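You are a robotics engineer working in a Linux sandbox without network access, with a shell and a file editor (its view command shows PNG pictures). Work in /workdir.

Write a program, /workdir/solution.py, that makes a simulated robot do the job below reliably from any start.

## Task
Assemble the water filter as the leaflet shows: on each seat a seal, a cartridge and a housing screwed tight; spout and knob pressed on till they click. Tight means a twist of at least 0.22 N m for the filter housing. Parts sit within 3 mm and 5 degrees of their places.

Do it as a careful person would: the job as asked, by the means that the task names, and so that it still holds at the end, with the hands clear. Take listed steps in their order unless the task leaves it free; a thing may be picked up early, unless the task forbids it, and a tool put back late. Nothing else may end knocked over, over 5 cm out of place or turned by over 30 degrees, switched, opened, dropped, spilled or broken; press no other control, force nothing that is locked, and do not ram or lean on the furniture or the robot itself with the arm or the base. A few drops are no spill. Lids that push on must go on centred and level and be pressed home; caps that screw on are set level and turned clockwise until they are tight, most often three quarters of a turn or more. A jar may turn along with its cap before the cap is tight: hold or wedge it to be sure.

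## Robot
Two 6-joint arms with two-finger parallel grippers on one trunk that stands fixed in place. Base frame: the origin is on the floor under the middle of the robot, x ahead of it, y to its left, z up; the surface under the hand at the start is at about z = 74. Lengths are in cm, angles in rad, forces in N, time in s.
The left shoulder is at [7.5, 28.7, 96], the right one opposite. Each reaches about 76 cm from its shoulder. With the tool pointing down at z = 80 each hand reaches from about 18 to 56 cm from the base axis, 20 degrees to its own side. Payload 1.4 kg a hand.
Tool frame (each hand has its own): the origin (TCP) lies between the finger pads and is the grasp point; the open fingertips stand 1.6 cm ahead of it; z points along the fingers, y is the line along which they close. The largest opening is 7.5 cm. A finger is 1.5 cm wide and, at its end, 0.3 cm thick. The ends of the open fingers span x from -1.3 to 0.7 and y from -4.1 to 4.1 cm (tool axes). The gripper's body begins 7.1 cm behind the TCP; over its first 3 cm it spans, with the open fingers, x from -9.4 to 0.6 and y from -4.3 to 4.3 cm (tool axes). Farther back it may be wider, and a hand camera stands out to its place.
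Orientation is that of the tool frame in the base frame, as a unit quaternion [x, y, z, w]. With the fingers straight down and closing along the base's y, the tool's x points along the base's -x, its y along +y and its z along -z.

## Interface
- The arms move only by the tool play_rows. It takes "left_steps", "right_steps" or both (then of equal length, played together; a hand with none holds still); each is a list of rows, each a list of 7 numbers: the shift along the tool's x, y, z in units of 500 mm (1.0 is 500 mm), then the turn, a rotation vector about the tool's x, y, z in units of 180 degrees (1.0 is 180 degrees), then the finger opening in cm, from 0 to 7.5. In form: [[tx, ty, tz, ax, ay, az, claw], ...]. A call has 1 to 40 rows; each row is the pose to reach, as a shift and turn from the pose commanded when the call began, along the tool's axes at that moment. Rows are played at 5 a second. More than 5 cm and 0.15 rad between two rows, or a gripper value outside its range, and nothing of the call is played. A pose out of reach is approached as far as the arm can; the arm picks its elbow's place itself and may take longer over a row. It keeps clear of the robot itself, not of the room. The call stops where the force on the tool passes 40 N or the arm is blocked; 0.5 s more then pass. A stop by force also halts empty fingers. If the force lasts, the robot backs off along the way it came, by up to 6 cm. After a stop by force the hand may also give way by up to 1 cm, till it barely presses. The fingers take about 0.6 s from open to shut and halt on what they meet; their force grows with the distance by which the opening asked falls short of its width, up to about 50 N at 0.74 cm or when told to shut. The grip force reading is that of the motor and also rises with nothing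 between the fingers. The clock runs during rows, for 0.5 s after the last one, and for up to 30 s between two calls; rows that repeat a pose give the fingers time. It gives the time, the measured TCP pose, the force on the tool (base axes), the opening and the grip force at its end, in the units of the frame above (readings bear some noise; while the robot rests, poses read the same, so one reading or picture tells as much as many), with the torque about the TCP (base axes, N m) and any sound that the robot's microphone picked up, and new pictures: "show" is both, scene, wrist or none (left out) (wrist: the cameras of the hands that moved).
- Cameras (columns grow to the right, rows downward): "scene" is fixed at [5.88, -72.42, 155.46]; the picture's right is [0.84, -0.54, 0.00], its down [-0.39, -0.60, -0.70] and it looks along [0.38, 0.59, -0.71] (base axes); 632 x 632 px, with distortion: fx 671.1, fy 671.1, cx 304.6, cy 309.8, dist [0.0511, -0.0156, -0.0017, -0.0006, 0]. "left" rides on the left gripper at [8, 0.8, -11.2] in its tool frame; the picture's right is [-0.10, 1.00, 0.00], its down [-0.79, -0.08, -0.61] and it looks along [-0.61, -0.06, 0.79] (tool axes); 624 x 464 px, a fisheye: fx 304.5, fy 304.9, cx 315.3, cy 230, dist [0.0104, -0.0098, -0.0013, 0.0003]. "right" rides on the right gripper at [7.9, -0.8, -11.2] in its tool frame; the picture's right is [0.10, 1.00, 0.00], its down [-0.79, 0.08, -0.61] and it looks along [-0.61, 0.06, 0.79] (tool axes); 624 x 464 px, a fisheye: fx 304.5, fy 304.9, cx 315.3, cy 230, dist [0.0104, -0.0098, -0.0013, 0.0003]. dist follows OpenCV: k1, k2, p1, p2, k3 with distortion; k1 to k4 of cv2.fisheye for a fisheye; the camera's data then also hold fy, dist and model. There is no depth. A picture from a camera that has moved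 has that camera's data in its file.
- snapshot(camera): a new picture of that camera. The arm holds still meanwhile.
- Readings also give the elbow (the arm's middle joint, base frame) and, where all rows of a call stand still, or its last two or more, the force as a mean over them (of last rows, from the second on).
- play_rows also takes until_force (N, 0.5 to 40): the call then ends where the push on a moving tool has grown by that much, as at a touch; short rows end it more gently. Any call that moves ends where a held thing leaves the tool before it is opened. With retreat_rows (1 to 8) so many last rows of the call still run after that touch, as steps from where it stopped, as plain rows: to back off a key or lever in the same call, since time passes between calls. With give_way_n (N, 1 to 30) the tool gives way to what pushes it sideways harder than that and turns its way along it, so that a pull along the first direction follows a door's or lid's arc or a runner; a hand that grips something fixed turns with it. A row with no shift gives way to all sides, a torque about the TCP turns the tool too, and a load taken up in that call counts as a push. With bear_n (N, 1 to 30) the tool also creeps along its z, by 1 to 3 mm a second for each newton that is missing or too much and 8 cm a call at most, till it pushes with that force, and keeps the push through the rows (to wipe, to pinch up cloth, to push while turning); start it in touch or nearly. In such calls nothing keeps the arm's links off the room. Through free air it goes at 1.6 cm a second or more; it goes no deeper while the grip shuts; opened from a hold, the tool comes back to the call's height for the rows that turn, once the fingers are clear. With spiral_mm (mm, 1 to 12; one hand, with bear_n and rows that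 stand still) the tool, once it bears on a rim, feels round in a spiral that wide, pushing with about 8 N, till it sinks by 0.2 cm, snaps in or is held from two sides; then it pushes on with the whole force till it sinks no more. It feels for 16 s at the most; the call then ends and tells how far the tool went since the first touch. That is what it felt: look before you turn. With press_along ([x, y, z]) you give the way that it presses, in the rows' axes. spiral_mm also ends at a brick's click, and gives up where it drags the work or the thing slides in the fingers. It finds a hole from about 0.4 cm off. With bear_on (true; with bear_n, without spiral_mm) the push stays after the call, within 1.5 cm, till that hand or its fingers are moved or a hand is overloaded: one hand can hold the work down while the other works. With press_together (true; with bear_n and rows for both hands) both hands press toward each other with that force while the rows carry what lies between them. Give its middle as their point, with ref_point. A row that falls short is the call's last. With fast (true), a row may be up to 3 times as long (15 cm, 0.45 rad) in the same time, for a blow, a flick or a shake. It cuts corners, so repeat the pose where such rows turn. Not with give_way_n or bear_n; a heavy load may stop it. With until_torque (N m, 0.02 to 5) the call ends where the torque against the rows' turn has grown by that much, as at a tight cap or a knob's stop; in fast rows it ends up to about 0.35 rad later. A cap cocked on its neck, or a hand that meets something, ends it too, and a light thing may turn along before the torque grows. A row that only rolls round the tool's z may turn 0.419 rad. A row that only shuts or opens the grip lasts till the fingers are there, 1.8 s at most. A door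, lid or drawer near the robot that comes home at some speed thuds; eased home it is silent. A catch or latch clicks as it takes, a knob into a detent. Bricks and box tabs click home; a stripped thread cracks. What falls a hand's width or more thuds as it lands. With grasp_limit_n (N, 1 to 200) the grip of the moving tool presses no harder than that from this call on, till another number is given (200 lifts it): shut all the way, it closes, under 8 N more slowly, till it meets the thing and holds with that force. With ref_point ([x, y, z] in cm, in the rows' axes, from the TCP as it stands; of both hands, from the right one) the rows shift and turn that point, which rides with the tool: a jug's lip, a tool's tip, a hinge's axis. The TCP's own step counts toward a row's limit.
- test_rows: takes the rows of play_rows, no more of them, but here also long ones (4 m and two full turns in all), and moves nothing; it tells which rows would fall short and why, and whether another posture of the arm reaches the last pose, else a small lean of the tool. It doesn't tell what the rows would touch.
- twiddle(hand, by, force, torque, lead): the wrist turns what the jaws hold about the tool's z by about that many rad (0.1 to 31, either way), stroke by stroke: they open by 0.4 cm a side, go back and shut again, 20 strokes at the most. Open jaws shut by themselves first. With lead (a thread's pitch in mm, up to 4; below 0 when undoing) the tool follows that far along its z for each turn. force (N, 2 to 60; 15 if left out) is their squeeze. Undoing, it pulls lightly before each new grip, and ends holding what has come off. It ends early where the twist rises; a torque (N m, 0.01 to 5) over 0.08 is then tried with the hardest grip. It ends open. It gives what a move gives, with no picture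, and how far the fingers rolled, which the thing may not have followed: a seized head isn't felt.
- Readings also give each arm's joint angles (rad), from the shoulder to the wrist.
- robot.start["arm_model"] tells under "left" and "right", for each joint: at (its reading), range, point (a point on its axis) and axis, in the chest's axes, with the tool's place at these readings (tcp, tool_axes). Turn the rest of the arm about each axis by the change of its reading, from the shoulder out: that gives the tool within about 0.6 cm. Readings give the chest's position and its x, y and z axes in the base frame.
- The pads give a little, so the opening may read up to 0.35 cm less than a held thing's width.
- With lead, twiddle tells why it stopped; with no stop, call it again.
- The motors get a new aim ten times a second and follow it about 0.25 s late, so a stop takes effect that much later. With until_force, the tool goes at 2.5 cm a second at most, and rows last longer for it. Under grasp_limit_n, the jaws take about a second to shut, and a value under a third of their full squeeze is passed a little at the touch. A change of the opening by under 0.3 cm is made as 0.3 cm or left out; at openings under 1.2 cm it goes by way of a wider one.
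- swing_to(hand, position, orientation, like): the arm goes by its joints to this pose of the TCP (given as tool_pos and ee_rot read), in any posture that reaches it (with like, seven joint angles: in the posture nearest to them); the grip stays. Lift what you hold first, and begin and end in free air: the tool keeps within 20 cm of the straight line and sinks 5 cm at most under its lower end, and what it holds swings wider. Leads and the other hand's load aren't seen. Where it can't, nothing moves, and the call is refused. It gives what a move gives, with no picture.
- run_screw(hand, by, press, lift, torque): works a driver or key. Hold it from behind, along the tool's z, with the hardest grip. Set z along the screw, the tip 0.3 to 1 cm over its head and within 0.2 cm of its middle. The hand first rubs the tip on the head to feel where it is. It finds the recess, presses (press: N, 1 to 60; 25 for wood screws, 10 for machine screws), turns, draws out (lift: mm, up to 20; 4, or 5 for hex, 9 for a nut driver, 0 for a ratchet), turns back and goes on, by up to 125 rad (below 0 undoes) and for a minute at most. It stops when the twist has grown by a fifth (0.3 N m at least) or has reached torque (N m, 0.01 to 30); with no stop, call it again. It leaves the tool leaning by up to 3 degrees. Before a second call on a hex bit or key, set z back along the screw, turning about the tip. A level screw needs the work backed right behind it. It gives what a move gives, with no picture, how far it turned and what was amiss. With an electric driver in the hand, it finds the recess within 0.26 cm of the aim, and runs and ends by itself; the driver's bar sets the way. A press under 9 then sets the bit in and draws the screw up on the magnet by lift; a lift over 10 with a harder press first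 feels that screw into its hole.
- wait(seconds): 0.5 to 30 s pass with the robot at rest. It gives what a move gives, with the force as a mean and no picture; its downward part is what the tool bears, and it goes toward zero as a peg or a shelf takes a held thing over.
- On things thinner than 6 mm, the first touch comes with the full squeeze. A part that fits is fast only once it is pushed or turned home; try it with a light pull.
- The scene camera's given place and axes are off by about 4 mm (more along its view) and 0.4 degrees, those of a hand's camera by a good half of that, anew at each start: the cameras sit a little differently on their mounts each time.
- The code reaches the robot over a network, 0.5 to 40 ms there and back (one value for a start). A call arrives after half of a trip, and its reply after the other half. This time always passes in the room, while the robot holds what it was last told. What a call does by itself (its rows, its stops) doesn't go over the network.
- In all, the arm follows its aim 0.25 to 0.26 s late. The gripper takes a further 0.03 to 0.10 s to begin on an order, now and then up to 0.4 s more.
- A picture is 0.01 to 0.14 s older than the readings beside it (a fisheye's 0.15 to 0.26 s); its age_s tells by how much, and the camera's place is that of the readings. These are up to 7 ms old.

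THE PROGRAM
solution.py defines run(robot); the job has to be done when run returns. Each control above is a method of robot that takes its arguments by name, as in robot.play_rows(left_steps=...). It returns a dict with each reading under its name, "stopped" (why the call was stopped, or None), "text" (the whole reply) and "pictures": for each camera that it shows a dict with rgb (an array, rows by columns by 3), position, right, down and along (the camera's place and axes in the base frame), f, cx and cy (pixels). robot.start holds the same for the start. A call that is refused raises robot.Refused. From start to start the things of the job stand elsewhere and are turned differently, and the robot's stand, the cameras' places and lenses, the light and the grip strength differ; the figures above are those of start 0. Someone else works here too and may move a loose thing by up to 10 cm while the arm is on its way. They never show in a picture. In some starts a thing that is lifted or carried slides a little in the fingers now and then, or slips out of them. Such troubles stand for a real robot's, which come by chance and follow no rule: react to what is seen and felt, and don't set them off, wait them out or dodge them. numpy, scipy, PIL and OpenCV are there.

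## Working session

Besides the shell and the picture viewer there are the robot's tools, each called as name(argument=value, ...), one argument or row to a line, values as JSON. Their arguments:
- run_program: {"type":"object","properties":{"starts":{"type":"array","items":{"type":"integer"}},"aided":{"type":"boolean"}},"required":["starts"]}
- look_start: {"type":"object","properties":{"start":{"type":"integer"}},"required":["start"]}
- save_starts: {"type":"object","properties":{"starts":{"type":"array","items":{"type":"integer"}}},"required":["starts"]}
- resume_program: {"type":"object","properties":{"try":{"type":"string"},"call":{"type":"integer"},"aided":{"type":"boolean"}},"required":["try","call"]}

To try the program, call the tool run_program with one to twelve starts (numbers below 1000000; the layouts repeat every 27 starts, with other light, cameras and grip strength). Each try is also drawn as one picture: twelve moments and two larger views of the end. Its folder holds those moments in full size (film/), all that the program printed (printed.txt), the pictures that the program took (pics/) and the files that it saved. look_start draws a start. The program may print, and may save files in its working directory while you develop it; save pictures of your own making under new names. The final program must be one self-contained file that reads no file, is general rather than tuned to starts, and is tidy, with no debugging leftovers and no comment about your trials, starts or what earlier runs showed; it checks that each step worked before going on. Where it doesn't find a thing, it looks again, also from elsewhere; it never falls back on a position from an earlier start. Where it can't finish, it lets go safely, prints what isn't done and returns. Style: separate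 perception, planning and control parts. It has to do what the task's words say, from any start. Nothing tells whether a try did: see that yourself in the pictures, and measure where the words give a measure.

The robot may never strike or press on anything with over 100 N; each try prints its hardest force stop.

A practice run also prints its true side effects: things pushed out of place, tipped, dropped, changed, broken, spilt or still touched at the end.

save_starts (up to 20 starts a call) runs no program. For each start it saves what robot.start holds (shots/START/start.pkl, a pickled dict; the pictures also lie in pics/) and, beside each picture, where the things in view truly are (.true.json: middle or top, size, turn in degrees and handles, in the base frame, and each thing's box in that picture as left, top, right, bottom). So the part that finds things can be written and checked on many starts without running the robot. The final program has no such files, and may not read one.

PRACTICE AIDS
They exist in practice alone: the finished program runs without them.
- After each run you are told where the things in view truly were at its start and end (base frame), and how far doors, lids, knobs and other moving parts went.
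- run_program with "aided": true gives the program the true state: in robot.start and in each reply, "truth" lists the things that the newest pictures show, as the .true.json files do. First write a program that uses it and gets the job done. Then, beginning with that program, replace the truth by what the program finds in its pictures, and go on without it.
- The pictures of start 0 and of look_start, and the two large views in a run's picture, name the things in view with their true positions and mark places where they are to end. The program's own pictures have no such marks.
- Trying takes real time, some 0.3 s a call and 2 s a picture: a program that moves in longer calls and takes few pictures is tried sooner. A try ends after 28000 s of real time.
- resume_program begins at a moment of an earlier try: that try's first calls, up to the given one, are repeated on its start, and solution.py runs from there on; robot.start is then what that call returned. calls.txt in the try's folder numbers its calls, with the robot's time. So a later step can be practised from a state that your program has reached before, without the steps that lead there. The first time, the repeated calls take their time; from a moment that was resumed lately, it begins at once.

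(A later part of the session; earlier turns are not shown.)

View /workdir/runs/047_start164/film.png

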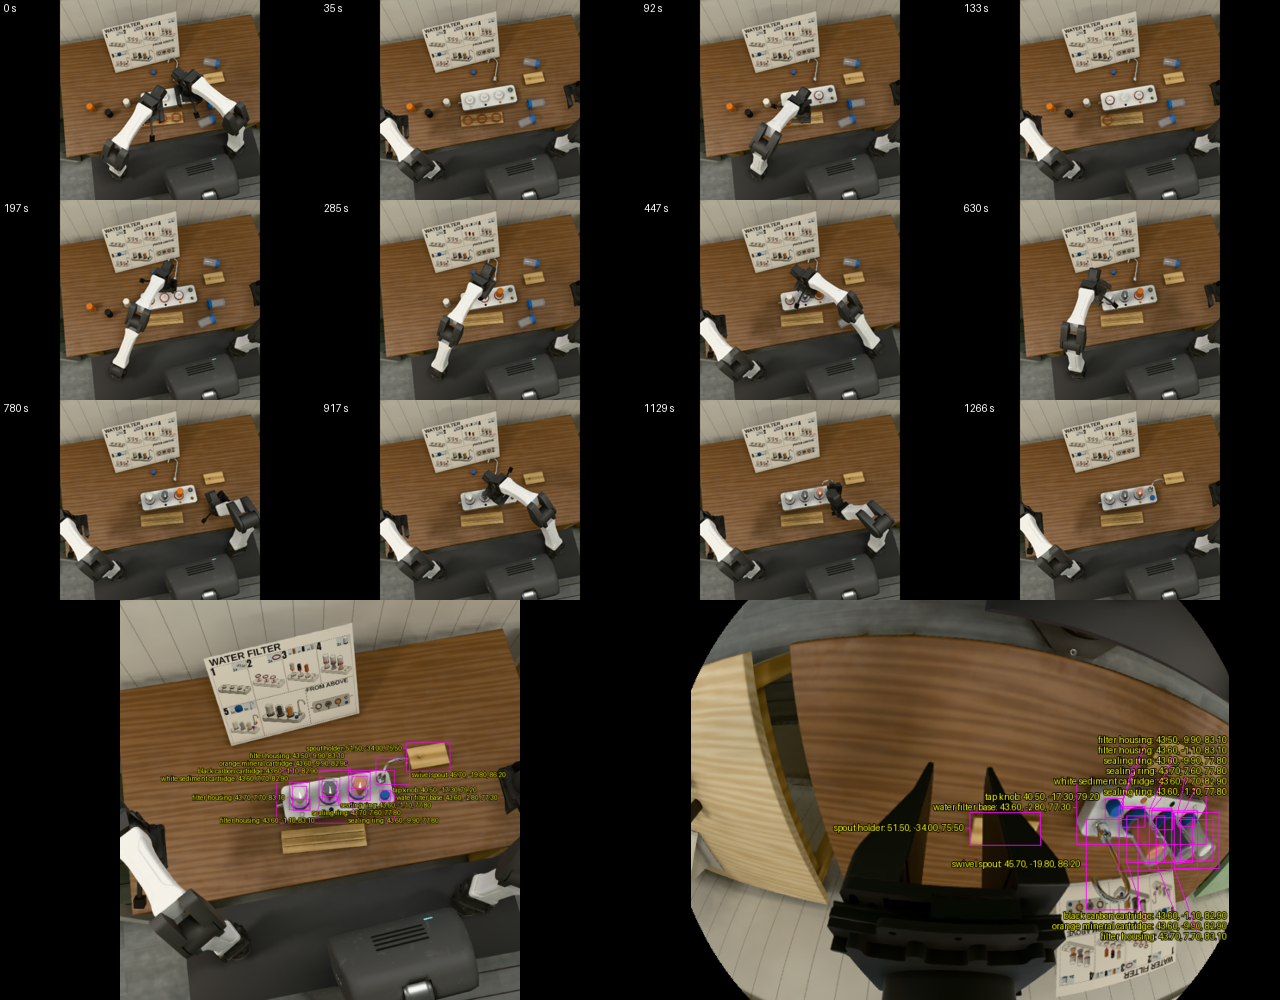

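run_program(
  starts=[168,169,170,171,172,174,175,176,177,178,179,180],
  aided=false,
)

```text
start 168: the program ran to its end; ended at 1151 s after 349 calls; force stops 0; side effects: none; picture: runs/048_start168/film.png
truly, at the start (base frame, cm): water filter base middle [47.4, -7.2, 77.3], turned -91.0 degrees; sealing ring middle [33.2, 8.4, 75.8], turned -98.0 degrees; white sediment cartridge middle [61.2, 2.4, 77.8], turned 66.0 degrees; sealing ring middle [32.0, 0.0, 75.8], turned -98.0 degrees; black carbon cartridge middle [32.0, 19.9, 77.8], turned 165.0 degrees; sealing ring middle [30.8, -8.4, 75.8], turned -98.0 degrees; orange mineral cartridge middle [62.6, 28.7, 77.8], turned 126.0 degrees; filter housing middle [28.8, -34.2, 76.8], turned 7.0 degrees; filter housing middle [41.8, -43.2, 76.8], turned -113.0 degrees; filter housing middle [33.6, -22.3, 76.8], turned -129.0 degrees; swivel spout middle [59.9, -24.6, 75.0], turned -52.0 degrees; tap knob middle [52.2, 18.3, 74.9], turned 122.0 degrees; seal rest middle [32.0, 0.0, 74.8], turned -98.0 degrees; spout holder middle [55.5, -37.4, 75.5], turned -91.0 degrees
truly, at the end (base frame, cm): water filter base middle [47.4, -7.2, 77.3], turned -91.0 degrees; sealing ring middle [47.4, -5.6, 77.8], turned 174.0 degrees; white sediment cartridge middle [47.6, 3.2, 82.9], turned -6.0 degrees; sealing ring middle [47.3, -14.4, 77.8], turned 175.0 degrees; black carbon cartridge middle [47.4, -5.5, 82.9], turned 112.0 degrees; sealing ring middle [47.6, 3.2, 77.8], turned -7.0 degrees; orange mineral cartridge middle [47.3, -14.4, 82.9], turned 99.0 degrees; filter housing middle [47.5, 3.3, 83.1], turned 142.0 degrees; filter housing middle [47.4, -5.5, 83.1], turned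 148.0 degrees; filter housing middle [47.3, -14.3, 83.1], turned -174.0 degrees; swivel spout middle [49.3, -24.3, 86.2], turned -91.0 degrees; tap knob middle [44.2, -21.7, 79.2], turned 80.0 degrees; spout holder middle [55.5, -37.4, 75.5], turned -91.0 degrees
The water filter is assembled.

start 169: the program ran to its end; ended at 1527 s after 480 calls; force stops 0; side effects: none; picture: runs/048_start169/film.png
truly, at the start (base frame, cm): water filter base middle [55.8, 12.8, 77.3], turned -89.0 degrees; sealing ring middle [36.7, 13.0, 75.8], turned -90.0 degrees; white sediment cartridge middle [72.8, 8.0, 77.8], turned -124.0 degrees; sealing ring middle [36.7, 4.5, 75.8], turned -90.0 degrees; black carbon cartridge middle [60.0, 36.8, 77.8], turned 25.0 degrees; sealing ring middle [36.8, -4.0, 75.8], turned -90.0 degrees; orange mineral cartridge middle [33.1, 33.8, 77.8], turned 147.0 degrees; filter housing middle [49.3, -30.9, 76.8], turned -68.0 degrees; filter housing middle [37.1, -17.3, 76.8], turned 46.0 degrees; filter housing middle [50.0, -18.9, 76.8], turned 5.0 degrees; swivel spout middle [62.9, -17.9, 75.8], turned 152.0 degrees; tap knob middle [72.6, 18.0, 74.9], turned 51.0 degrees; seal rest middle [36.7, 4.5, 74.8], turned -90.0 degrees; spout holder middle [66.3, -16.6, 75.5], turned -62.0 degrees
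truly, at the end (base frame, cm): water filter base middle [55.7, 12.8, 77.3], turned -90.0 degrees; sealing ring middle [55.9, 5.7, 77.8], turned -146.0 degrees; white sediment cartridge middle [55.6, 23.2, 82.9], turned 172.0 degrees; sealing ring middle [55.7, 23.3, 77.8], turned -103.0 degrees; black carbon cartridge middle [55.7, 14.4, 82.9], turned -60.0 degrees; sealing ring middle [55.7, 14.4, 77.8], turned -151.0 degrees; orange mineral cartridge middle [55.9, 5.7, 82.9], turned 71.0 degrees; filter housing middle [55.7, 23.2, 83.1], turned 126.0 degrees; filter housing middle [55.7, 14.5, 83.1], turned 109.0 degrees; filter housing middle [55.8, 5.7, 83.1], turned -163.0 degrees; swivel spout middle [58.1, -4.2, 86.2], turned -88.0 degrees; tap knob middle [52.9, -1.8, 79.2], turned 81.0 degrees
bringing a part forward: the left hand missed its grip
bringing a part forward: something is in the way of the left hand
bringing a part forward: something is in the way of the left hand
white cartridge, attempt 1: the white cartridge is not where it was
white cartridge, attempt 2: something is in the way of the right hand
knob, attempt 1: no knob was found within reach
knob, attempt 2: a pose is beyond the left arm's reach
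knob, attempt 3: something is in the way of the left hand
The water filter is assembled.

start 170: the program ran to its end; ended at 1554 s after 499 calls; force stops 0; side effects: none; picture: runs/048_start170/film.png
truly, at the start (base frame, cm): water filter base middle [60.9, -1.4, 77.3], turned 86.0 degrees; sealing ring middle [44.6, 5.0, 75.8], turned -98.0 degrees; white sediment cartridge middle [63.8, 32.4, 77.8], turned -100.0 degrees; sealing ring middle [43.4, -3.4, 75.8], turned -98.0 degrees; black carbon cartridge middle [68.8, 24.2, 77.8], turned 56.0 degrees; sealing ring middle [42.0, -11.5, 75.8], turned -98.0 degrees; orange mineral cartridge middle [48.5, 28.1, 77.8], turned 30.0 degrees; filter housing middle [77.2, -15.7, 76.8], turned 170.0 degrees; filter housing middle [44.2, -49.1, 76.8], turned 135.0 degrees; filter housing middle [48.0, -39.4, 76.8], turned 156.0 degrees; swivel spout middle [43.6, -21.9, 75.9], turned 167.0 degrees; tap knob middle [55.7, 25.3, 74.9], turned -71.0 degrees; seal rest middle [43.4, -3.4, 74.8], turned -98.0 degrees; spout holder middle [66.5, -34.0, 75.5], turned -90.0 degrees
truly, at the end (base frame, cm): water filter base middle [60.6, -1.1, 77.3], turned 86.0 degrees; sealing ring middle [60.5, -2.8, 77.8], turned -101.0 degrees; white sediment cartridge middle [60.0, -11.6, 82.9], turned -112.0 degrees; sealing ring middle [61.1, 5.8, 77.8], turned -11.0 degrees; black carbon cartridge middle [60.6, -2.8, 82.9], turned 64.0 degrees; sealing ring middle [59.9, -11.6, 77.8], turned -105.0 degrees; orange mineral cartridge middle [48.5, 28.1, 77.8], turned 30.0 degrees; filter housing middle [60.5, -2.8, 83.1], turned -18.0 degrees; filter housing middle [44.0, -49.0, 76.8], turned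 135.0 degrees; filter housing middle [60.0, -11.6, 83.1], turned 166.0 degrees; swivel spout middle [59.6, 16.0, 86.2], turned 86.0 degrees; tap knob middle [64.6, 13.1, 79.2], turned -157.0 degrees
orange cartridge, attempt 1: things do not stay in their places
orange cartridge, attempt 2: things do not stay in their places
orange cartridge, attempt 3: things do not stay in their places
orange cartridge, attempt 4: things do not stay in their places
orange cartridge, attempt 5: things do not stay in their places
orange cartridge, attempt 6: things do not stay in their places
orange cartridge, attempt 7: things do not stay in their places
Not done: orange cartridge, housing on seat 3

start 171: the program ran to its end; ended at 1189 s after 381 calls; force stops 0; side effects: none; picture: runs/048_start171/film.png
truly, at the start (base frame, cm): water filter base middle [48.4, -6.9, 77.3], turned -93.0 degrees; sealing ring middle [33.8, -1.1, 75.8], turned -88.0 degrees; white sediment cartridge middle [63.0, -8.1, 77.8], turned -17.0 degrees; sealing ring middle [34.1, -9.6, 75.8], turned -88.0 degrees; black carbon cartridge middle [65.4, 2.5, 77.8], turned -72.0 degrees; sealing ring middle [34.4, -18.1, 75.8], turned -88.0 degrees; orange mineral cartridge middle [33.6, 12.5, 77.8], turned 76.0 degrees; filter housing middle [36.1, -30.3, 76.8], turned -75.0 degrees; filter housing middle [63.6, -27.6, 76.8], turned -164.0 degrees; filter housing middle [35.6, -43.9, 76.8], turned 95.0 degrees; swivel spout middle [49.2, -38.6, 75.8], turned 166.0 degrees; tap knob middle [25.3, -5.4, 74.9], turned -44.0 degrees; seal rest middle [34.1, -9.6, 74.8], turned -88.0 degrees; spout holder middle [51.0, -36.7, 75.5], turned -72.0 degrees
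truly, at the end (base frame, cm): water filter base middle [48.4, -6.9, 77.3], turned -93.0 degrees; sealing ring middle [48.9, 3.7, 77.8], turned -150.0 degrees; white sediment cartridge middle [49.0, 3.6, 82.9], turned -82.0 degrees; sealing ring middle [48.4, -5.1, 77.8], turned 33.0 degrees; black carbon cartridge middle [48.5, -5.2, 82.9], turned -134.0 degrees; sealing ring middle [48.0, -14.0, 77.8], turned 180.0 degrees; orange mineral cartridge middle [48.0, -14.0, 82.9], turned -15.0 degrees; filter housing middle [48.5, -5.2, 83.1], turned -29.0 degrees; filter housing middle [48.0, -13.9, 83.1], turned 166.0 degrees; filter housing middle [48.9, 3.6, 83.1], turned 142.0 degrees; swivel spout middle [49.8, -23.9, 86.2], turned -91.0 degrees; tap knob middle [44.7, -21.2, 79.2], turned 158.0 degrees; spout holder middle [51.0, -36.8, 75.5], turned -73.0 degrees; seal rest middle [34.1, -9.6, 74.8], turned -88.0 degrees
The water filter is assembled.

start 172: the program ran to its end; ended at 1244 s after 393 calls; force stops 0; side effects: none; picture: runs/048_start172/film.png
truly, at the start (base frame, cm): water filter base middle [53.0, 3.8, 77.3], turned -82.0 degrees; sealing ring middle [38.2, 13.9, 75.8], turned -85.0 degrees; white sediment cartridge middle [66.6, 11.0, 77.8], turned -32.0 degrees; sealing ring middle [38.9, 5.4, 75.8], turned -85.0 degrees; black carbon cartridge middle [66.0, 28.3, 77.8], turned 111.0 degrees; sealing ring middle [39.6, -3.0, 75.8], turned -85.0 degrees; orange mineral cartridge middle [34.9, 23.7, 77.8], turned -1.0 degrees; filter housing middle [49.7, -24.4, 76.8], turned 89.0 degrees; filter housing middle [35.6, -30.9, 76.8], turned -3.0 degrees; filter housing middle [57.8, -30.3, 76.8], turned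 -88.0 degrees; swivel spout middle [72.9, -21.2, 75.2], turned -22.0 degrees; tap knob middle [50.6, 33.7, 74.9], turned -164.0 degrees; seal rest middle [38.9, 5.4, 74.8], turned -85.0 degrees; spout holder middle [67.2, -20.2, 75.5], turned -91.0 degrees
truly, at the end (base frame, cm): water filter base middle [52.8, 3.5, 77.3], turned -83.0 degrees; sealing ring middle [53.7, -3.6, 77.8], turned -167.0 degrees; white sediment cartridge middle [51.5, 13.8, 82.9], turned -106.0 degrees; sealing ring middle [52.6, 5.2, 77.8], turned -86.0 degrees; black carbon cartridge middle [52.6, 5.1, 82.9], turned 30.0 degrees; sealing ring middle [51.5, 13.9, 77.8], turned -107.0 degrees; orange mineral cartridge middle [53.7, -3.5, 82.9], turned -74.0 degrees; filter housing middle [51.5, 13.9, 83.1], turned -160.0 degrees; filter housing middle [53.7, -3.6, 83.1], turned 171.0 degrees; filter housing middle [52.6, 5.2, 83.1], turned 145.0 degrees; swivel spout middle [57.2, -13.1, 86.2], turned -81.0 degrees; tap knob middle [51.6, -11.3, 79.2], turned 159.0 degrees
seal on seat 2, attempt 1: the left hand missed its grip
spout, attempt 1: the spout does not click
The water filter is assembled.

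start 174: the program ran to its end; ended at 1162 s after 346 calls; force stops 0; side effects: none; picture: runs/048_start174/film.png
truly, at the start (base frame, cm): water filter base middle [42.8, 8.0, 77.3], turned -90.0 degrees; sealing ring middle [29.5, 25.1, 75.8], turned -91.0 degrees; white sediment cartridge middle [53.0, 15.5, 77.8], turned -176.0 degrees; sealing ring middle [29.3, 16.6, 75.8], turned -91.0 degrees; black carbon cartridge middle [31.5, 47.2, 77.8], turned 117.0 degrees; sealing ring middle [29.1, 8.1, 75.8], turned -91.0 degrees; orange mineral cartridge middle [61.9, 19.4, 77.8], turned 66.0 degrees; filter housing middle [41.3, -36.2, 76.8], turned -61.0 degrees; filter housing middle [29.4, -16.6, 76.8], turned -99.0 degrees; filter housing middle [57.0, 3.6, 76.8], turned 46.0 degrees; swivel spout middle [53.3, -19.4, 75.7], turned -47.0 degrees; tap knob middle [60.5, 31.8, 74.9], turned 118.0 degrees; seal rest middle [29.3, 16.6, 74.8], turned -91.0 degrees; spout holder middle [56.7, -11.0, 75.5], turned -89.0 degrees
truly, at the end (base frame, cm): water filter base middle [42.8, 8.0, 77.3], turned -90.0 degrees; sealing ring middle [42.7, 18.5, 77.8], turned -105.0 degrees; white sediment cartridge middle [42.7, 18.5, 82.9], turned 94.0 degrees; sealing ring middle [42.8, 9.7, 77.8], turned 43.0 degrees; black carbon cartridge middle [42.8, 9.7, 82.9], turned 25.0 degrees; sealing ring middle [42.8, 0.8, 77.8], turned 1.0 degrees; orange mineral cartridge middle [42.8, 0.9, 82.9], turned -15.0 degrees; filter housing middle [42.7, 18.5, 83.1], turned 154.0 degrees; filter housing middle [42.8, 9.7, 83.1], turned 156.0 degrees; filter housing middle [42.8, 0.9, 83.1], turned -172.0 degrees; swivel spout middle [45.0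, -9.0, 86.2], turned -91.0 degrees; tap knob middle [39.8, -6.5, 79.2], turned -31.0 degrees; seal rest middle [29.3, 16.5, 74.8], turned -91.0 degrees
The water filter is assembled.

start 175: the program ran to its end; ended at 1336 s after 423 calls; force stops 0; side effects: none; picture: runs/048_start175/film.png
truly, at the start (base frame, cm): water filter base middle [47.7, 2.6, 77.3], turned -94.0 degrees; sealing ring middle [28.3, 8.2, 75.8], turned -87.0 degrees; white sediment cartridge middle [35.4, 32.0, 77.8], turned -50.0 degrees; sealing ring middle [28.7, -0.3, 75.8], turned -87.0 degrees; black carbon cartridge middle [37.0, 17.7, 77.8], turned -162.0 degrees; sealing ring middle [29.2, -8.8, 75.8], turned -87.0 degrees; orange mineral cartridge middle [60.8, -1.0, 77.8], turned 108.0 degrees; filter housing middle [31.6, -21.8, 76.8], turned -82.0 degrees; filter housing middle [44.7, -27.0, 76.8], turned 46.0 degrees; filter housing middle [30.4, -35.6, 76.8], turned -3.0 degrees; swivel spout middle [68.2, -24.7, 75.1], turned -29.0 degrees; tap knob middle [40.1, 25.6, 74.9], turned -14.0 degrees; seal rest middle [28.7, -0.3, 74.8], turned -87.0 degrees; spout holder middle [61.6, -23.3, 75.5], turned -107.0 degrees
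truly, at the end (base frame, cm): water filter base middle [47.7, 2.5, 77.3], turned -94.0 degrees; sealing ring middle [47.2, -4.5, 77.8], turned -113.0 degrees; white sediment cartridge middle [48.4, 13.0, 82.9], turned -24.0 degrees; sealing ring middle [47.8, 4.2, 77.8], turned -114.0 degrees; black carbon cartridge middle [47.8, 4.2, 82.9], turned 156.0 degrees; sealing ring middle [48.4, 13.0, 77.8], turned -116.0 degrees; orange mineral cartridge middle [47.2, -4.6, 82.9], turned 80.0 degrees; filter housing middle [47.8, 4.2, 83.1], turned 148.0 degrees; filter housing middle [47.2, -4.5, 83.1], turned 131.0 degrees; filter housing middle [48.5, 13.0, 83.1], turned 63.0 degrees; swivel spout middle [48.7, -14.6, 86.2], turned -93.0 degrees; tap knob middle [43.6, -11.7, 79.2], turned -42.0 degrees
orange cartridge, attempt 1: the right arm stopped: stopped in row 6 (right hand): the held thing left the tool; the commanded pose is now the measured one
orange cartridge, attempt 2: the orange cartridge is not where it was
housing on seat 1, attempt 1: something is in the way of the right hand
The water filter is assembled.

start 176: the program ran to its end; ended at 1127 s after 345 calls; force stops 0; side effects: none; picture: runs/048_start176/film.png
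truly, at the start (base frame, cm): water filter base middle [41.2, 0.6, 77.3], turned -91.0 degrees; sealing ring middle [28.3, 18.1, 75.8], turned -94.0 degrees; white sediment cartridge middle [56.9, 20.3, 77.8], turned 170.0 degrees; sealing ring middle [27.7, 9.6, 75.8], turned -94.0 degrees; black carbon cartridge middle [45.0, 33.9, 77.8], turned 23.0 degrees; sealing ring middle [27.0, 1.1, 75.8], turned -94.0 degrees; orange mineral cartridge middle [54.5, 10.8, 77.8], turned -7.0 degrees; filter housing middle [37.9, -24.8, 76.8], turned 175.0 degrees; filter housing middle [26.6, -33.4, 76.8], turned -89.0 degrees; filter housing middle [55.6, -10.3, 76.8], turned 22.0 degrees; swivel spout middle [37.1, -40.5, 75.0], turned 178.0 degrees; tap knob middle [37.3, 50.2, 74.9], turned 88.0 degrees; seal rest middle [27.7, 9.6, 74.8], turned -94.0 degrees; spout holder middle [51.5, -29.0, 75.5], turned -90.0 degrees
truly, at the end (base frame, cm): water filter base middle [41.3, 0.6, 77.3], turned -91.0 degrees; sealing ring middle [41.3, 2.2, 77.8], turned -142.0 degrees; white sediment cartridge middle [41.4, 11.1, 82.9], turned 80.0 degrees; sealing ring middle [41.2, -6.5, 77.8], turned -77.0 degrees; black carbon cartridge middle [41.2, 2.3, 82.9], turned 72.0 degrees; sealing ring middle [41.4, 11.0, 77.8], turned -129.0 degrees; orange mineral cartridge middle [41.1, -6.5, 82.9], turned -92.0 degrees; filter housing middle [41.4, 11.1, 83.1], turned 80.0 degrees; filter housing middle [41.3, 2.3, 83.1], turned 153.0 degrees; filter housing middle [41.2, -6.5, 83.1], turned 141.0 degrees; swivel spout middle [43.2, -16.5, 86.2], turned -91.0 degrees; tap knob middle [38.1, -13.9, 79.2], turned 145.0 degrees; spout holder middle [51.5, -29.0, 75.5], turned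 -90.0 degrees; seal rest middle [27.2, 9.6, 74.8], turned -96.0 degrees
seal on seat 1, attempt 1: the left hand missed its grip
housing on seat 3, attempt 1: something is in the way of the right hand
The water filter is assembled.

start 177: the program ran to its end; ended at 1257 s after 374 calls; force stops 0; side effects: none; picture: runs/048_start177/film.png
truly, at the start (base frame, cm): water filter base middle [42.3, 7.3, 77.3], turned -93.0 degrees; sealing ring middle [28.7, 16.7, 75.8], turned -97.0 degrees; white sediment cartridge middle [55.2, 7.9, 77.8], turned 35.0 degrees; sealing ring middle [27.6, 8.3, 75.8], turned -97.0 degrees; black carbon cartridge middle [40.3, 31.5, 77.8], turned 95.0 degrees; sealing ring middle [26.5, -0.2, 75.8], turned -97.0 degrees; orange mineral cartridge middle [52.7, 37.0, 77.8], turned -14.0 degrees; filter housing middle [57.3, -5.6, 76.8], turned -121.0 degrees; filter housing middle [49.5, -28.4, 76.8], turned -172.0 degrees; filter housing middle [34.1, -29.4, 76.8], turned -25.0 degrees; swivel spout middle [57.6, -28.1, 75.7], turned 111.0 degrees; tap knob middle [49.5, 49.7, 74.9], turned 61.0 degrees; seal rest middle [27.6, 8.3, 74.8], turned -97.0 degrees; leaflet middle [75.6, 14.5, 87.3], turned -92.0 degrees
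truly, at the end (base frame, cm): water filter base middle [42.4, 7.3, 77.3], turned -93.0 degrees; sealing ring middle [43.0, 17.8, 77.8], turned 35.0 degrees; white sediment cartridge middle [42.8, 17.8, 82.9], turned -29.0 degrees; sealing ring middle [42.5, 9.1, 77.8], turned 21.0 degrees; black carbon cartridge middle [42.4, 9.0, 82.9], turned 114.0 degrees; sealing ring middle [42.0, 0.2, 77.8], turned 160.0 degrees; orange mineral cartridge middle [41.9, 0.3, 82.9], turned -112.0 degrees; filter housing middle [42.0, 0.2, 83.1], turned -91.0 degrees; filter housing middle [42.5, 9.0, 83.1], turned -15.0 degrees; filter housing middle [42.9, 17.8, 83.1], turned -96.0 degrees; swivel spout middle [43.6, -9.7, 86.2], turned -95.0 degrees; tap knob middle [38.6, -7.0, 79.2], turned 23.0 degrees; seal rest middle [27.6, 8.3, 74.8], turned -97.0 degrees
spout, attempt 1: the right arm stopped: stopped in row 6 (right hand): the held thing left the tool; the commanded pose is now the measured one
The water filter is assembled.

start 178: the program ran to its end; ended at 1190 s after 378 calls; force stops 0; side effects: none; picture: runs/048_start178/film.png
truly, at the start (base frame, cm): water filter base middle [46.2, 7.2, 77.3], turned -89.0 degrees; sealing ring middle [30.7, 9.7, 75.8], turned -88.0 degrees; white sediment cartridge middle [35.7, 21.1, 77.8], turned -113.0 degrees; sealing ring middle [30.9, 1.2, 75.8], turned -88.0 degrees; black carbon cartridge middle [33.8, 44.4, 77.8], turned -123.0 degrees; sealing ring middle [31.2, -7.3, 75.8], turned -88.0 degrees; orange mineral cartridge middle [61.4, 20.9, 77.8], turned -153.0 degrees; filter housing middle [40.2, -31.5, 76.8], turned 101.0 degrees; filter housing middle [29.5, -22.6,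 76.8], turned 35.0 degrees; filter housing middle [42.9, -17.6, 76.8], turned -24.0 degrees; swivel spout middle [59.8, -24.4, 75.2], turned -132.0 degrees; tap knob middle [36.1, 28.6, 74.9], turned 87.0 degrees; seal rest middle [30.9, 1.2, 74.8], turned -88.0 degrees; spout holder middle [59.6, -17.9, 75.5], turned -105.0 degrees
truly, at the end (base frame, cm): water filter base middle [46.2, 7.2, 77.3], turned -89.0 degrees; sealing ring middle [45.9, 17.7, 77.8], turned -178.0 degrees; white sediment cartridge middle [46.0, 17.7, 82.9], turned 23.0 degrees; sealing ring middle [46.1, 8.9, 77.8], turned -178.0 degrees; black carbon cartridge middle [46.2, 8.9, 82.9], turned 152.0 degrees; sealing ring middle [46.2, 0.1, 77.8], turned -117.0 degrees; orange mineral cartridge middle [46.3, 0.1, 82.9], turned 120.0 degrees; filter housing middle [46.1, 8.9, 83.1], turned -172.0 degrees; filter housing middle [46.3, 0.1, 83.1], turned 170.0 degrees; filter housing middle [46.0, 17.7, 83.1], turned 157.0 degrees; swivel spout middle [48.7, -9.8, 86.2], turned -89.0 degrees; tap knob middle [43.4, -7.4, 79.2], turned 78.0 degrees
The water filter is assembled.

start 179: the program ran to its end; ended at 1370 s after 423 calls; force stops 0; side effects: none; picture: runs/048_start179/film.png
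truly, at the start (base frame, cm): water filter base middle [53.2, 7.5, 77.3], turned -99.0 degrees; sealing ring middle [31.3, 3.8, 75.8], turned -65.0 degrees; white sediment cartridge middle [29.3, 30.7, 77.8], turned 38.0 degrees; sealing ring middle [34.9, -3.9, 75.8], turned -65.0 degrees; black carbon cartridge middle [44.5, 49.5, 77.8], turned -155.0 degrees; sealing ring middle [38.4, -11.6, 75.8], turned -65.0 degrees; orange mineral cartridge middle [49.1, 33.8, 77.8], turned -131.0 degrees; filter housing middle [40.7, -33.2, 76.8], turned 60.0 degrees; filter housing middle [27.9, -23.9, 76.8], turned 173.0 degrees; filter housing middle [29.2, -40.3, 76.8], turned -80.0 degrees; swivel spout middle [52.3, -34.8, 75.6], turned -36.0 degrees; tap knob middle [31.7, 13.6, 74.9], turned -32.0 degrees; seal rest middle [34.9, -3.9, 74.8], turned -65.0 degrees; spout holder middle [52.5, -28.7, 75.5], turned -73.0 degrees
truly, at the end (base frame, cm): water filter base middle [53.2, 7.5, 77.3], turned -100.0 degrees; sealing ring middle [54.9, 17.8, 77.8], turned -106.0 degrees; white sediment cartridge middle [55.0, 17.8, 82.9], turned 47.0 degrees; sealing ring middle [53.4, 9.1, 77.8], turned -170.0 degrees; black carbon cartridge middle [53.5, 9.2, 82.9], turned -146.0 degrees; sealing ring middle [51.9, 0.5, 77.8], turned 22.0 degrees; orange mineral cartridge middle [52.0, 0.5, 82.9], turned 133.0 degrees; filter housing middle [55.0, 17.8, 83.1], turned -78.0 degrees; filter housing middle [51.9, 0.5, 83.1], turned 164.0 degrees; filter housing middle [53.5, 9.1, 83.1], turned -180.0 degrees; swivel spout middle [52.4, -9.7, 86.2], turned -100.0 degrees; tap knob middle [47.7, -6.3, 79.2], turned 101.0 degrees; spout holder middle [52.5, -28.7, 75.5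], turned -72.0 degrees
The water filter is assembled.

start 180: the program ran to its end; ended at 1313 s after 438 calls; force stops 0; side effects: none; picture: runs/048_start180/film.png
truly, at the start (base frame, cm): water filter base middle [64.4, 6.4, 77.3], turned -88.0 degrees; sealing ring middle [39.5, 14.0, 75.8], turned -90.0 degrees; white sediment cartridge middle [62.4, 40.3, 77.8], turned -88.0 degrees; sealing ring middle [39.5, 5.5, 75.8], turned -90.0 degrees; black carbon cartridge middle [51.6, 38.3, 77.8], turned -169.0 degrees; sealing ring middle [39.5, -3.0, 75.8], turned -90.0 degrees; orange mineral cartridge middle [50.5, 46.5, 77.8], turned -66.0 degrees; filter housing middle [35.0, -17.6, 76.8], turned 134.0 degrees; filter housing middle [50.3, -35.7, 76.8], turned -87.0 degrees; filter housing middle [51.2, -13.2, 76.8], turned -69.0 degrees; swivel spout middle [33.2, -27.1, 74.4], turned 32.0 degrees; tap knob middle [41.1, 21.4, 74.9], turned -85.0 degrees; seal rest middle [39.5, 5.5, 74.8], turned -90.0 degrees; spout holder middle [61.5, -24.0, 75.5], turned -90.0 degrees
truly, at the end (base frame, cm): water filter base middle [64.4, 5.9, 77.3], turned -88.0 degrees; sealing ring middle [64.0, 16.4, 77.8], turned -119.0 degrees; white sediment cartridge middle [64.0, 16.4, 82.9], turned -126.0 degrees; sealing ring middle [64.7, -1.2, 77.8], turned -121.0 degrees; black carbon cartridge middle [64.4, 7.7, 82.9], turned 114.0 degrees; sealing ring middle [64.3, 7.6, 77.8], turned -67.0 degrees; orange mineral cartridge middle [64.7, -1.1, 82.9], turned -147.0 degrees; filter housing middle [64.4, 7.6, 83.1], turned -161.0 degrees; filter housing middle [64.7, -1.2, 83.1], turned 164.0 degrees; filter housing middle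 [64.0, 16.4, 83.1], turned 131.0 degrees; swivel spout middle [67.4, -11.0, 86.2], turned -86.0 degrees; tap knob middle [62.0, -8.7, 79.2], turned -137.0 degrees
housing on seat 3, attempt 1: something is in the way of the right hand
The water filter is assembled.
```

```bash
cd /workdir; ls runs/048_start170/pics | grep png | sed 's/.png//' | tr '\n' ' '; grep -v play_rows runs/048_start170/calls.txt | head -30
```

```text
000_left 000_right 000_scene 002_left 004_left 005_left 007_left 010_right 011_right 013_right 014_right 017_scene 020_right 021_right 025_right 027_right 029_right 038_left 040_left 044_left 045_left 047_left 048_left 050_left 056_left 059_left 066_left 070_right 072_right 076_right 077_right 078_right 080_right 081_right 087_right 088_right 089_right 093_right 094_right 096_right 097_right 103_right 107_left 108_left 111_left 113_left 114_left 115_left 117_left 118_left 119_left 128_left 129_left 131_left 134_left 135_left 137_left 138_left 148_left 149_left 152_left 153_left 154_left 156_left 159_left 160_left 161_left 163_left 166_left 167_left 168_left 170_left 173_left 174_left 175_left 177_left 179_left 181_left 182_left 184_left 186_left 187_left 189_left 191_left 193_left 194_left 195_left 198_left 200_left 201_left 202_left 204_left 207_left 208_left 209_left 211_left 213_left 214_left 216_left 218_left 220_left 221_left 222_left 225_left 227_left 228_left 229_left 231_left 233_left 234_left 236_left 238_left 240_left 241_left 242_left 244_left 247_left 248_left 249_left 251_left 253_left 254_left 255_left 258_left 260_left 261_left 262_left 264_left 266_left 267_left 268_left 271_left 273_left 274_left 275_left 277_left 279_left 280_left 281_left 284_left 286_left 287_left 288_left 290_left 292_left 293_left 294_left 297_left 299_left 300_left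 301_left 303_left 305_left 306_left 307_left 310_left 312_left 313_left 314_left 316_left 318_left 319_left 320_left 322_left 325_left 326_left 327_left 329_left 331_left 332_left 333_left 336_right 337_right 341_right 342_right 343_right 345_right 346_right 352_right 353_right 402_right 403_right 404_right 407_right 408_right 409_right 414_right 415_right 418_right 419_right 420_right 422_right 423_right 429_right 431_right 490_right 493_left 494_left 497_left 498_left 499_left 500_left 501_left 502_left 508_left 509_left 518_right 519_right 520_right 521_right 524_right 525_right 526_right 527_right 537_left 538_left 539_left 541_left 548_left 549_left 550_left 552_left 12 35.3 s snapshot
```

View /workdir/runs/048_start170/film.png

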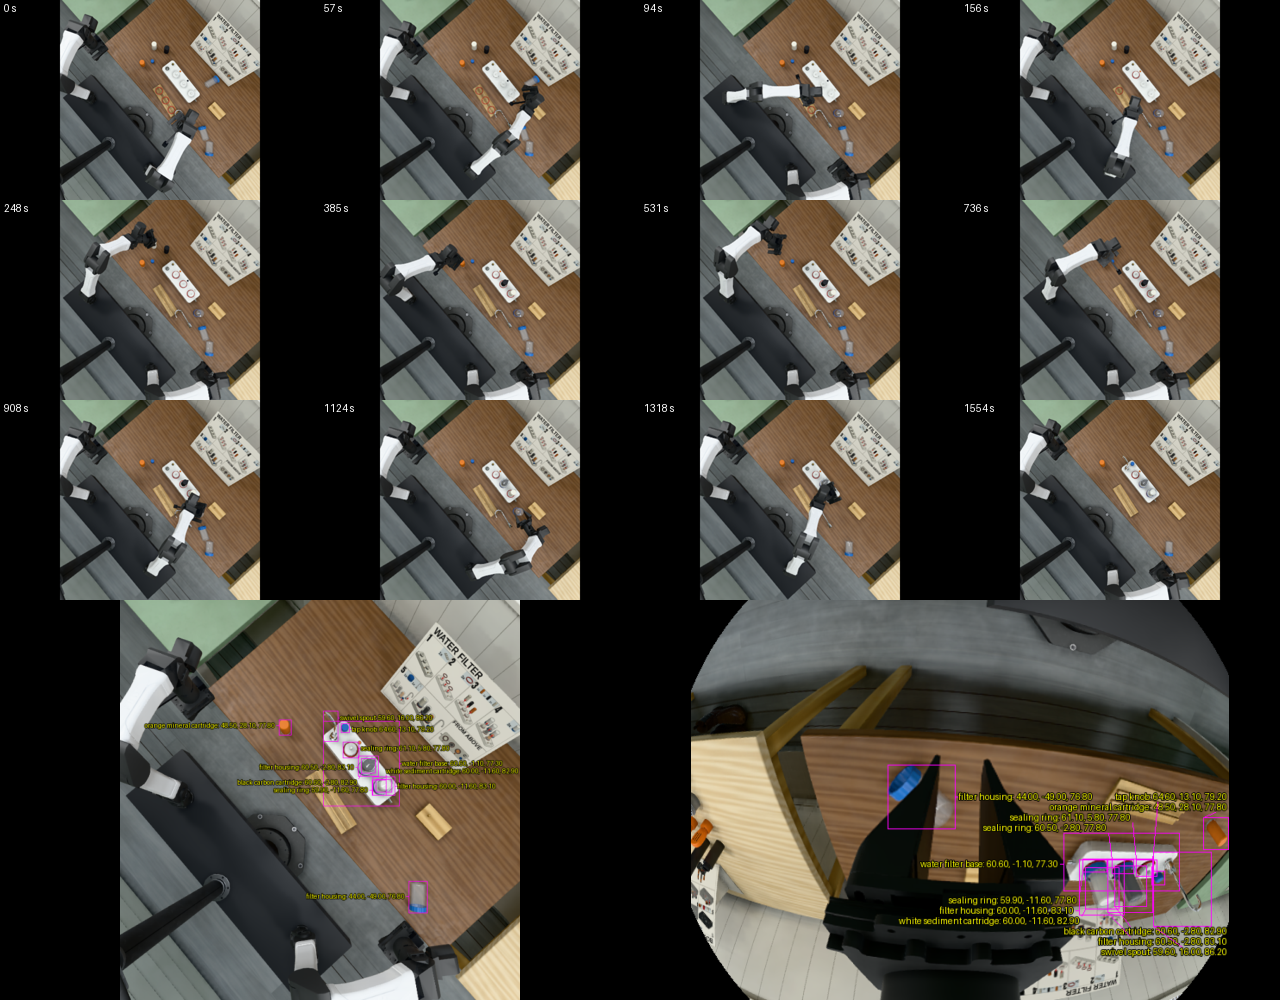

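```bash
cd /workdir; cat src/j_task.py; ls runs/048_start170/pics | wc -l
```

```text
# ======================================================================================
# The task
# ======================================================================================

ATTEMPTS = 7
FINISHES = {SEAL: settle_seal, HOUSING: screw_tight, KNOB: press_home, SPOUT: press_home}


def choose_leg(rig, site):
    """The best way to bring a loose part of the right kind to a site.

    One that lies on the site goes first. If the fingers can't get at it, it has to do where it is.
    """
    world = rig.world
    for searched in (False, True):
        landed = [thing for thing in world.all(LOOSE, kind=site.kind) if site.bears(world.base.pose, thing)]
        things = landed or world.all(LOOSE, kind=site.kind)
        legs = [plan_leg(world, rig.models, thing, site) for thing in things]
        legs = legs if any(legs) else [plan_rescue(world, rig.models, thing) for thing in things]
        if any(legs):
            return min(filter(None, legs), key=lambda leg: leg.price)
        if landed:
            return site.receive(world.base.pose, landed[0])
        if not searched:
            for thing in things:        # it may not lie as it seemed to
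                thing.state = LOST
            rig.search(site.kind)
    raise Mishap(f"no {site.kind.name} was found within reach")


def choose_rescue(rig):
    """The best way to take up any part that is hemmed in, or None."""
    things = [thing for thing in rig.world.all(LOOSE) if thing.kind.grasps and hemmed_in(rig.world, rig.models, thing)]
    legs = [plan_rescue(rig.world, rig.models, thing) for thing in things]
    return min(filter(None, legs), key=lambda leg: leg.price, default=None)


def fetch(rig, choose):
    """Takes a chosen part in hand, after checking from above that all is still in its place."""
    rig.search_lost()
    leg = choose()
    for _ in range(4):
        if leg is None:
            return
        arm, place = rig.arms[leg.side], leg.thing.centre
        views = rig.views(arm, place, leg.thing, backed(leg.take), leg.opening)
        view = next(views)
        changed = review(rig.world, view)
        if leg.thing.kind is SPOUT:
            views = [view, *views]
            triangulate(rig.world, views)
            view, changed = views[-1], True
        if changed:
            rig.search_lost()
            leg = choose()
        if leg and leg.side == arm.side and leg.opening == arm.opening and norm(leg.thing.centre - place) < 4:
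            return pick_up(rig, leg, view)
    raise Mishap("things do not stay in their places")


def deliver(rig, arm, site, direct):
    """Takes the held part to its site, or to a place on the table where it can be taken in a better way."""
    world, thing = rig.world, arm.load
    for _ in range(4):
        leg = site and plan_leg(world, rig.models, thing, site, arm.side, arm.grasp, direct)
        leg = leg or plan_rest(world, rig.models, arm.side, thing, arm.grasp)
        grip, goal = arm.grip, leg.leave @ arm.grip
        for view in rig.views(arm, goal[:3, 3], like=leg.leave):
            changed = review(world, view)
            base = sight_base(world, view) if leg.stop.site else world.base.pose
            if base is not None:
                break
        else:
            raise Mishap("the filter base is not in sight")
        distance, angle = gap(grip, arm.grip)
        if not changed and distance < 0.6 and angle < 8 * DEG:
            leg.leave = goal @ inv(arm.grip)
            return put_on(rig, arm, leg, base) if leg.stop.site else set_down(rig, arm, leg)
    raise Mishap("things do not stay in their places")


def holder(rig):
    """The arm that holds a part, if any. A part that has slipped out is noted as lost."""
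    for arm in rig.arms.values():
        if arm.load and arm.holds:
            return arm
        if arm.load:
            arm.load.pose = arm.tool @ arm.grip
            arm.load.pose[2, 3], arm.load.state = TABLE, LOST
            arm.load = None
    return None


def dropped_on(world, site):
    """A part that has just slipped from the hand over a site, if any."""
    return next((thing for thing in world.all(LOST, kind=site.kind)
                 if thing.kind.round and not thing.sought and site.bears(world.base.pose, thing, 6)), None)


def doubt_ends(arm):
    """Takes a part that has strayed, and does not go on, to be the other way round than it seemed."""
    if arm and arm.load.strayed and arm.load.kind.upturned is not None:
        arm.grip = arm.grip @ arm.load.kind.upturned


def fit(rig, site):
    """Fits one part and tells whether that worked."""
    failures = 0
    for attempt in range(ATTEMPTS):
        try:
            if not holder(rig) and (thing := dropped_on(rig.world, site)):
                site.receive(rig.world.base.pose, thing)
            for _ in range(4):
                if site.thing is None and not holder(rig):
                    fetch(rig, partial(choose_leg, rig, site))
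                    failures = 0
                if arm := holder(rig):
                    deliver(rig, arm, site, direct=failures < 2)
            if site.thing is None:
                raise Mishap(f"the {site.kind.name} finds no way to its site")
            FINISHES.get(site.kind, confirm_seated)(rig, rig.busy, site)
            return True
        except Mishap as mishap:
            print(f"{site.name}, attempt {attempt + 1}: {mishap}")
            failures += 1
            if isinstance(mishap, BadGrip):
                failures += 1
                doubt_ends(holder(rig))
    return False


def empty_hands(rig):
    for _ in range(3):
        try:
            if arm := holder(rig):
                deliver(rig, arm, None, direct=False)
        except Mishap as mishap:
            print(f"setting a part aside: {mishap}")


def bring_forward(rig):
    """Lays those parts out in the open that could not be taken well when their turn comes."""
    for _ in range(ATTEMPTS):
        try:
            fetch(rig, partial(choose_rescue, rig))
            if not holder(rig):
                return
        except Mishap as mishap:
            print(f"bringing a part forward: {mishap}")
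        empty_hands(rig)


def farthest_first(world, sites):
    """Sites in such an order that no part is carried over those that have been fitted."""
    places = [thing.centre for thing in world.all(LOOSE) if any(thing.kind is site.kind for site in sites)]
    source = np.mean(places, 0) if places else world.base.centre
    return sorted(sites, key=lambda site: -norm(site.pose(world.base.pose, 0)[:3, 3] - source))


def assemble(rig, sites, done):
    """Follows the leaflet. The middle housing goes first, while there is room to turn it."""
    seals, cartridges, housings = sites[:3], sites[3:6], sites[6:9]
    bring_forward(rig)
    for step in (seals, cartridges, housings[1:2], housings[::2], sites[9:10], sites[10:]):
        for site in farthest_first(rig.world, step):
            inside = [other for other in seals + cartridges if site in housings and (other.spot == site.spot).all()]
            if done.issuperset(inside) and fit(rig, site):
                done.add(site)
            empty_hands(rig)


def run(robot):
    rig, sites, done = Rig(robot), [Site(*row) for row in SITES], set()
    try:
        rig.survey()
        assemble(rig, sites, done)
        for arm in rig.arms.values():
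            rig.park(arm)
    except Mishap as mishap:
        print(f"stopped: {mishap}")
    missing = [site.name for site in sites if site not in done]
    print("Not done: " + ", ".join(missing) if missing else "The water filter is assembled.")
444
```

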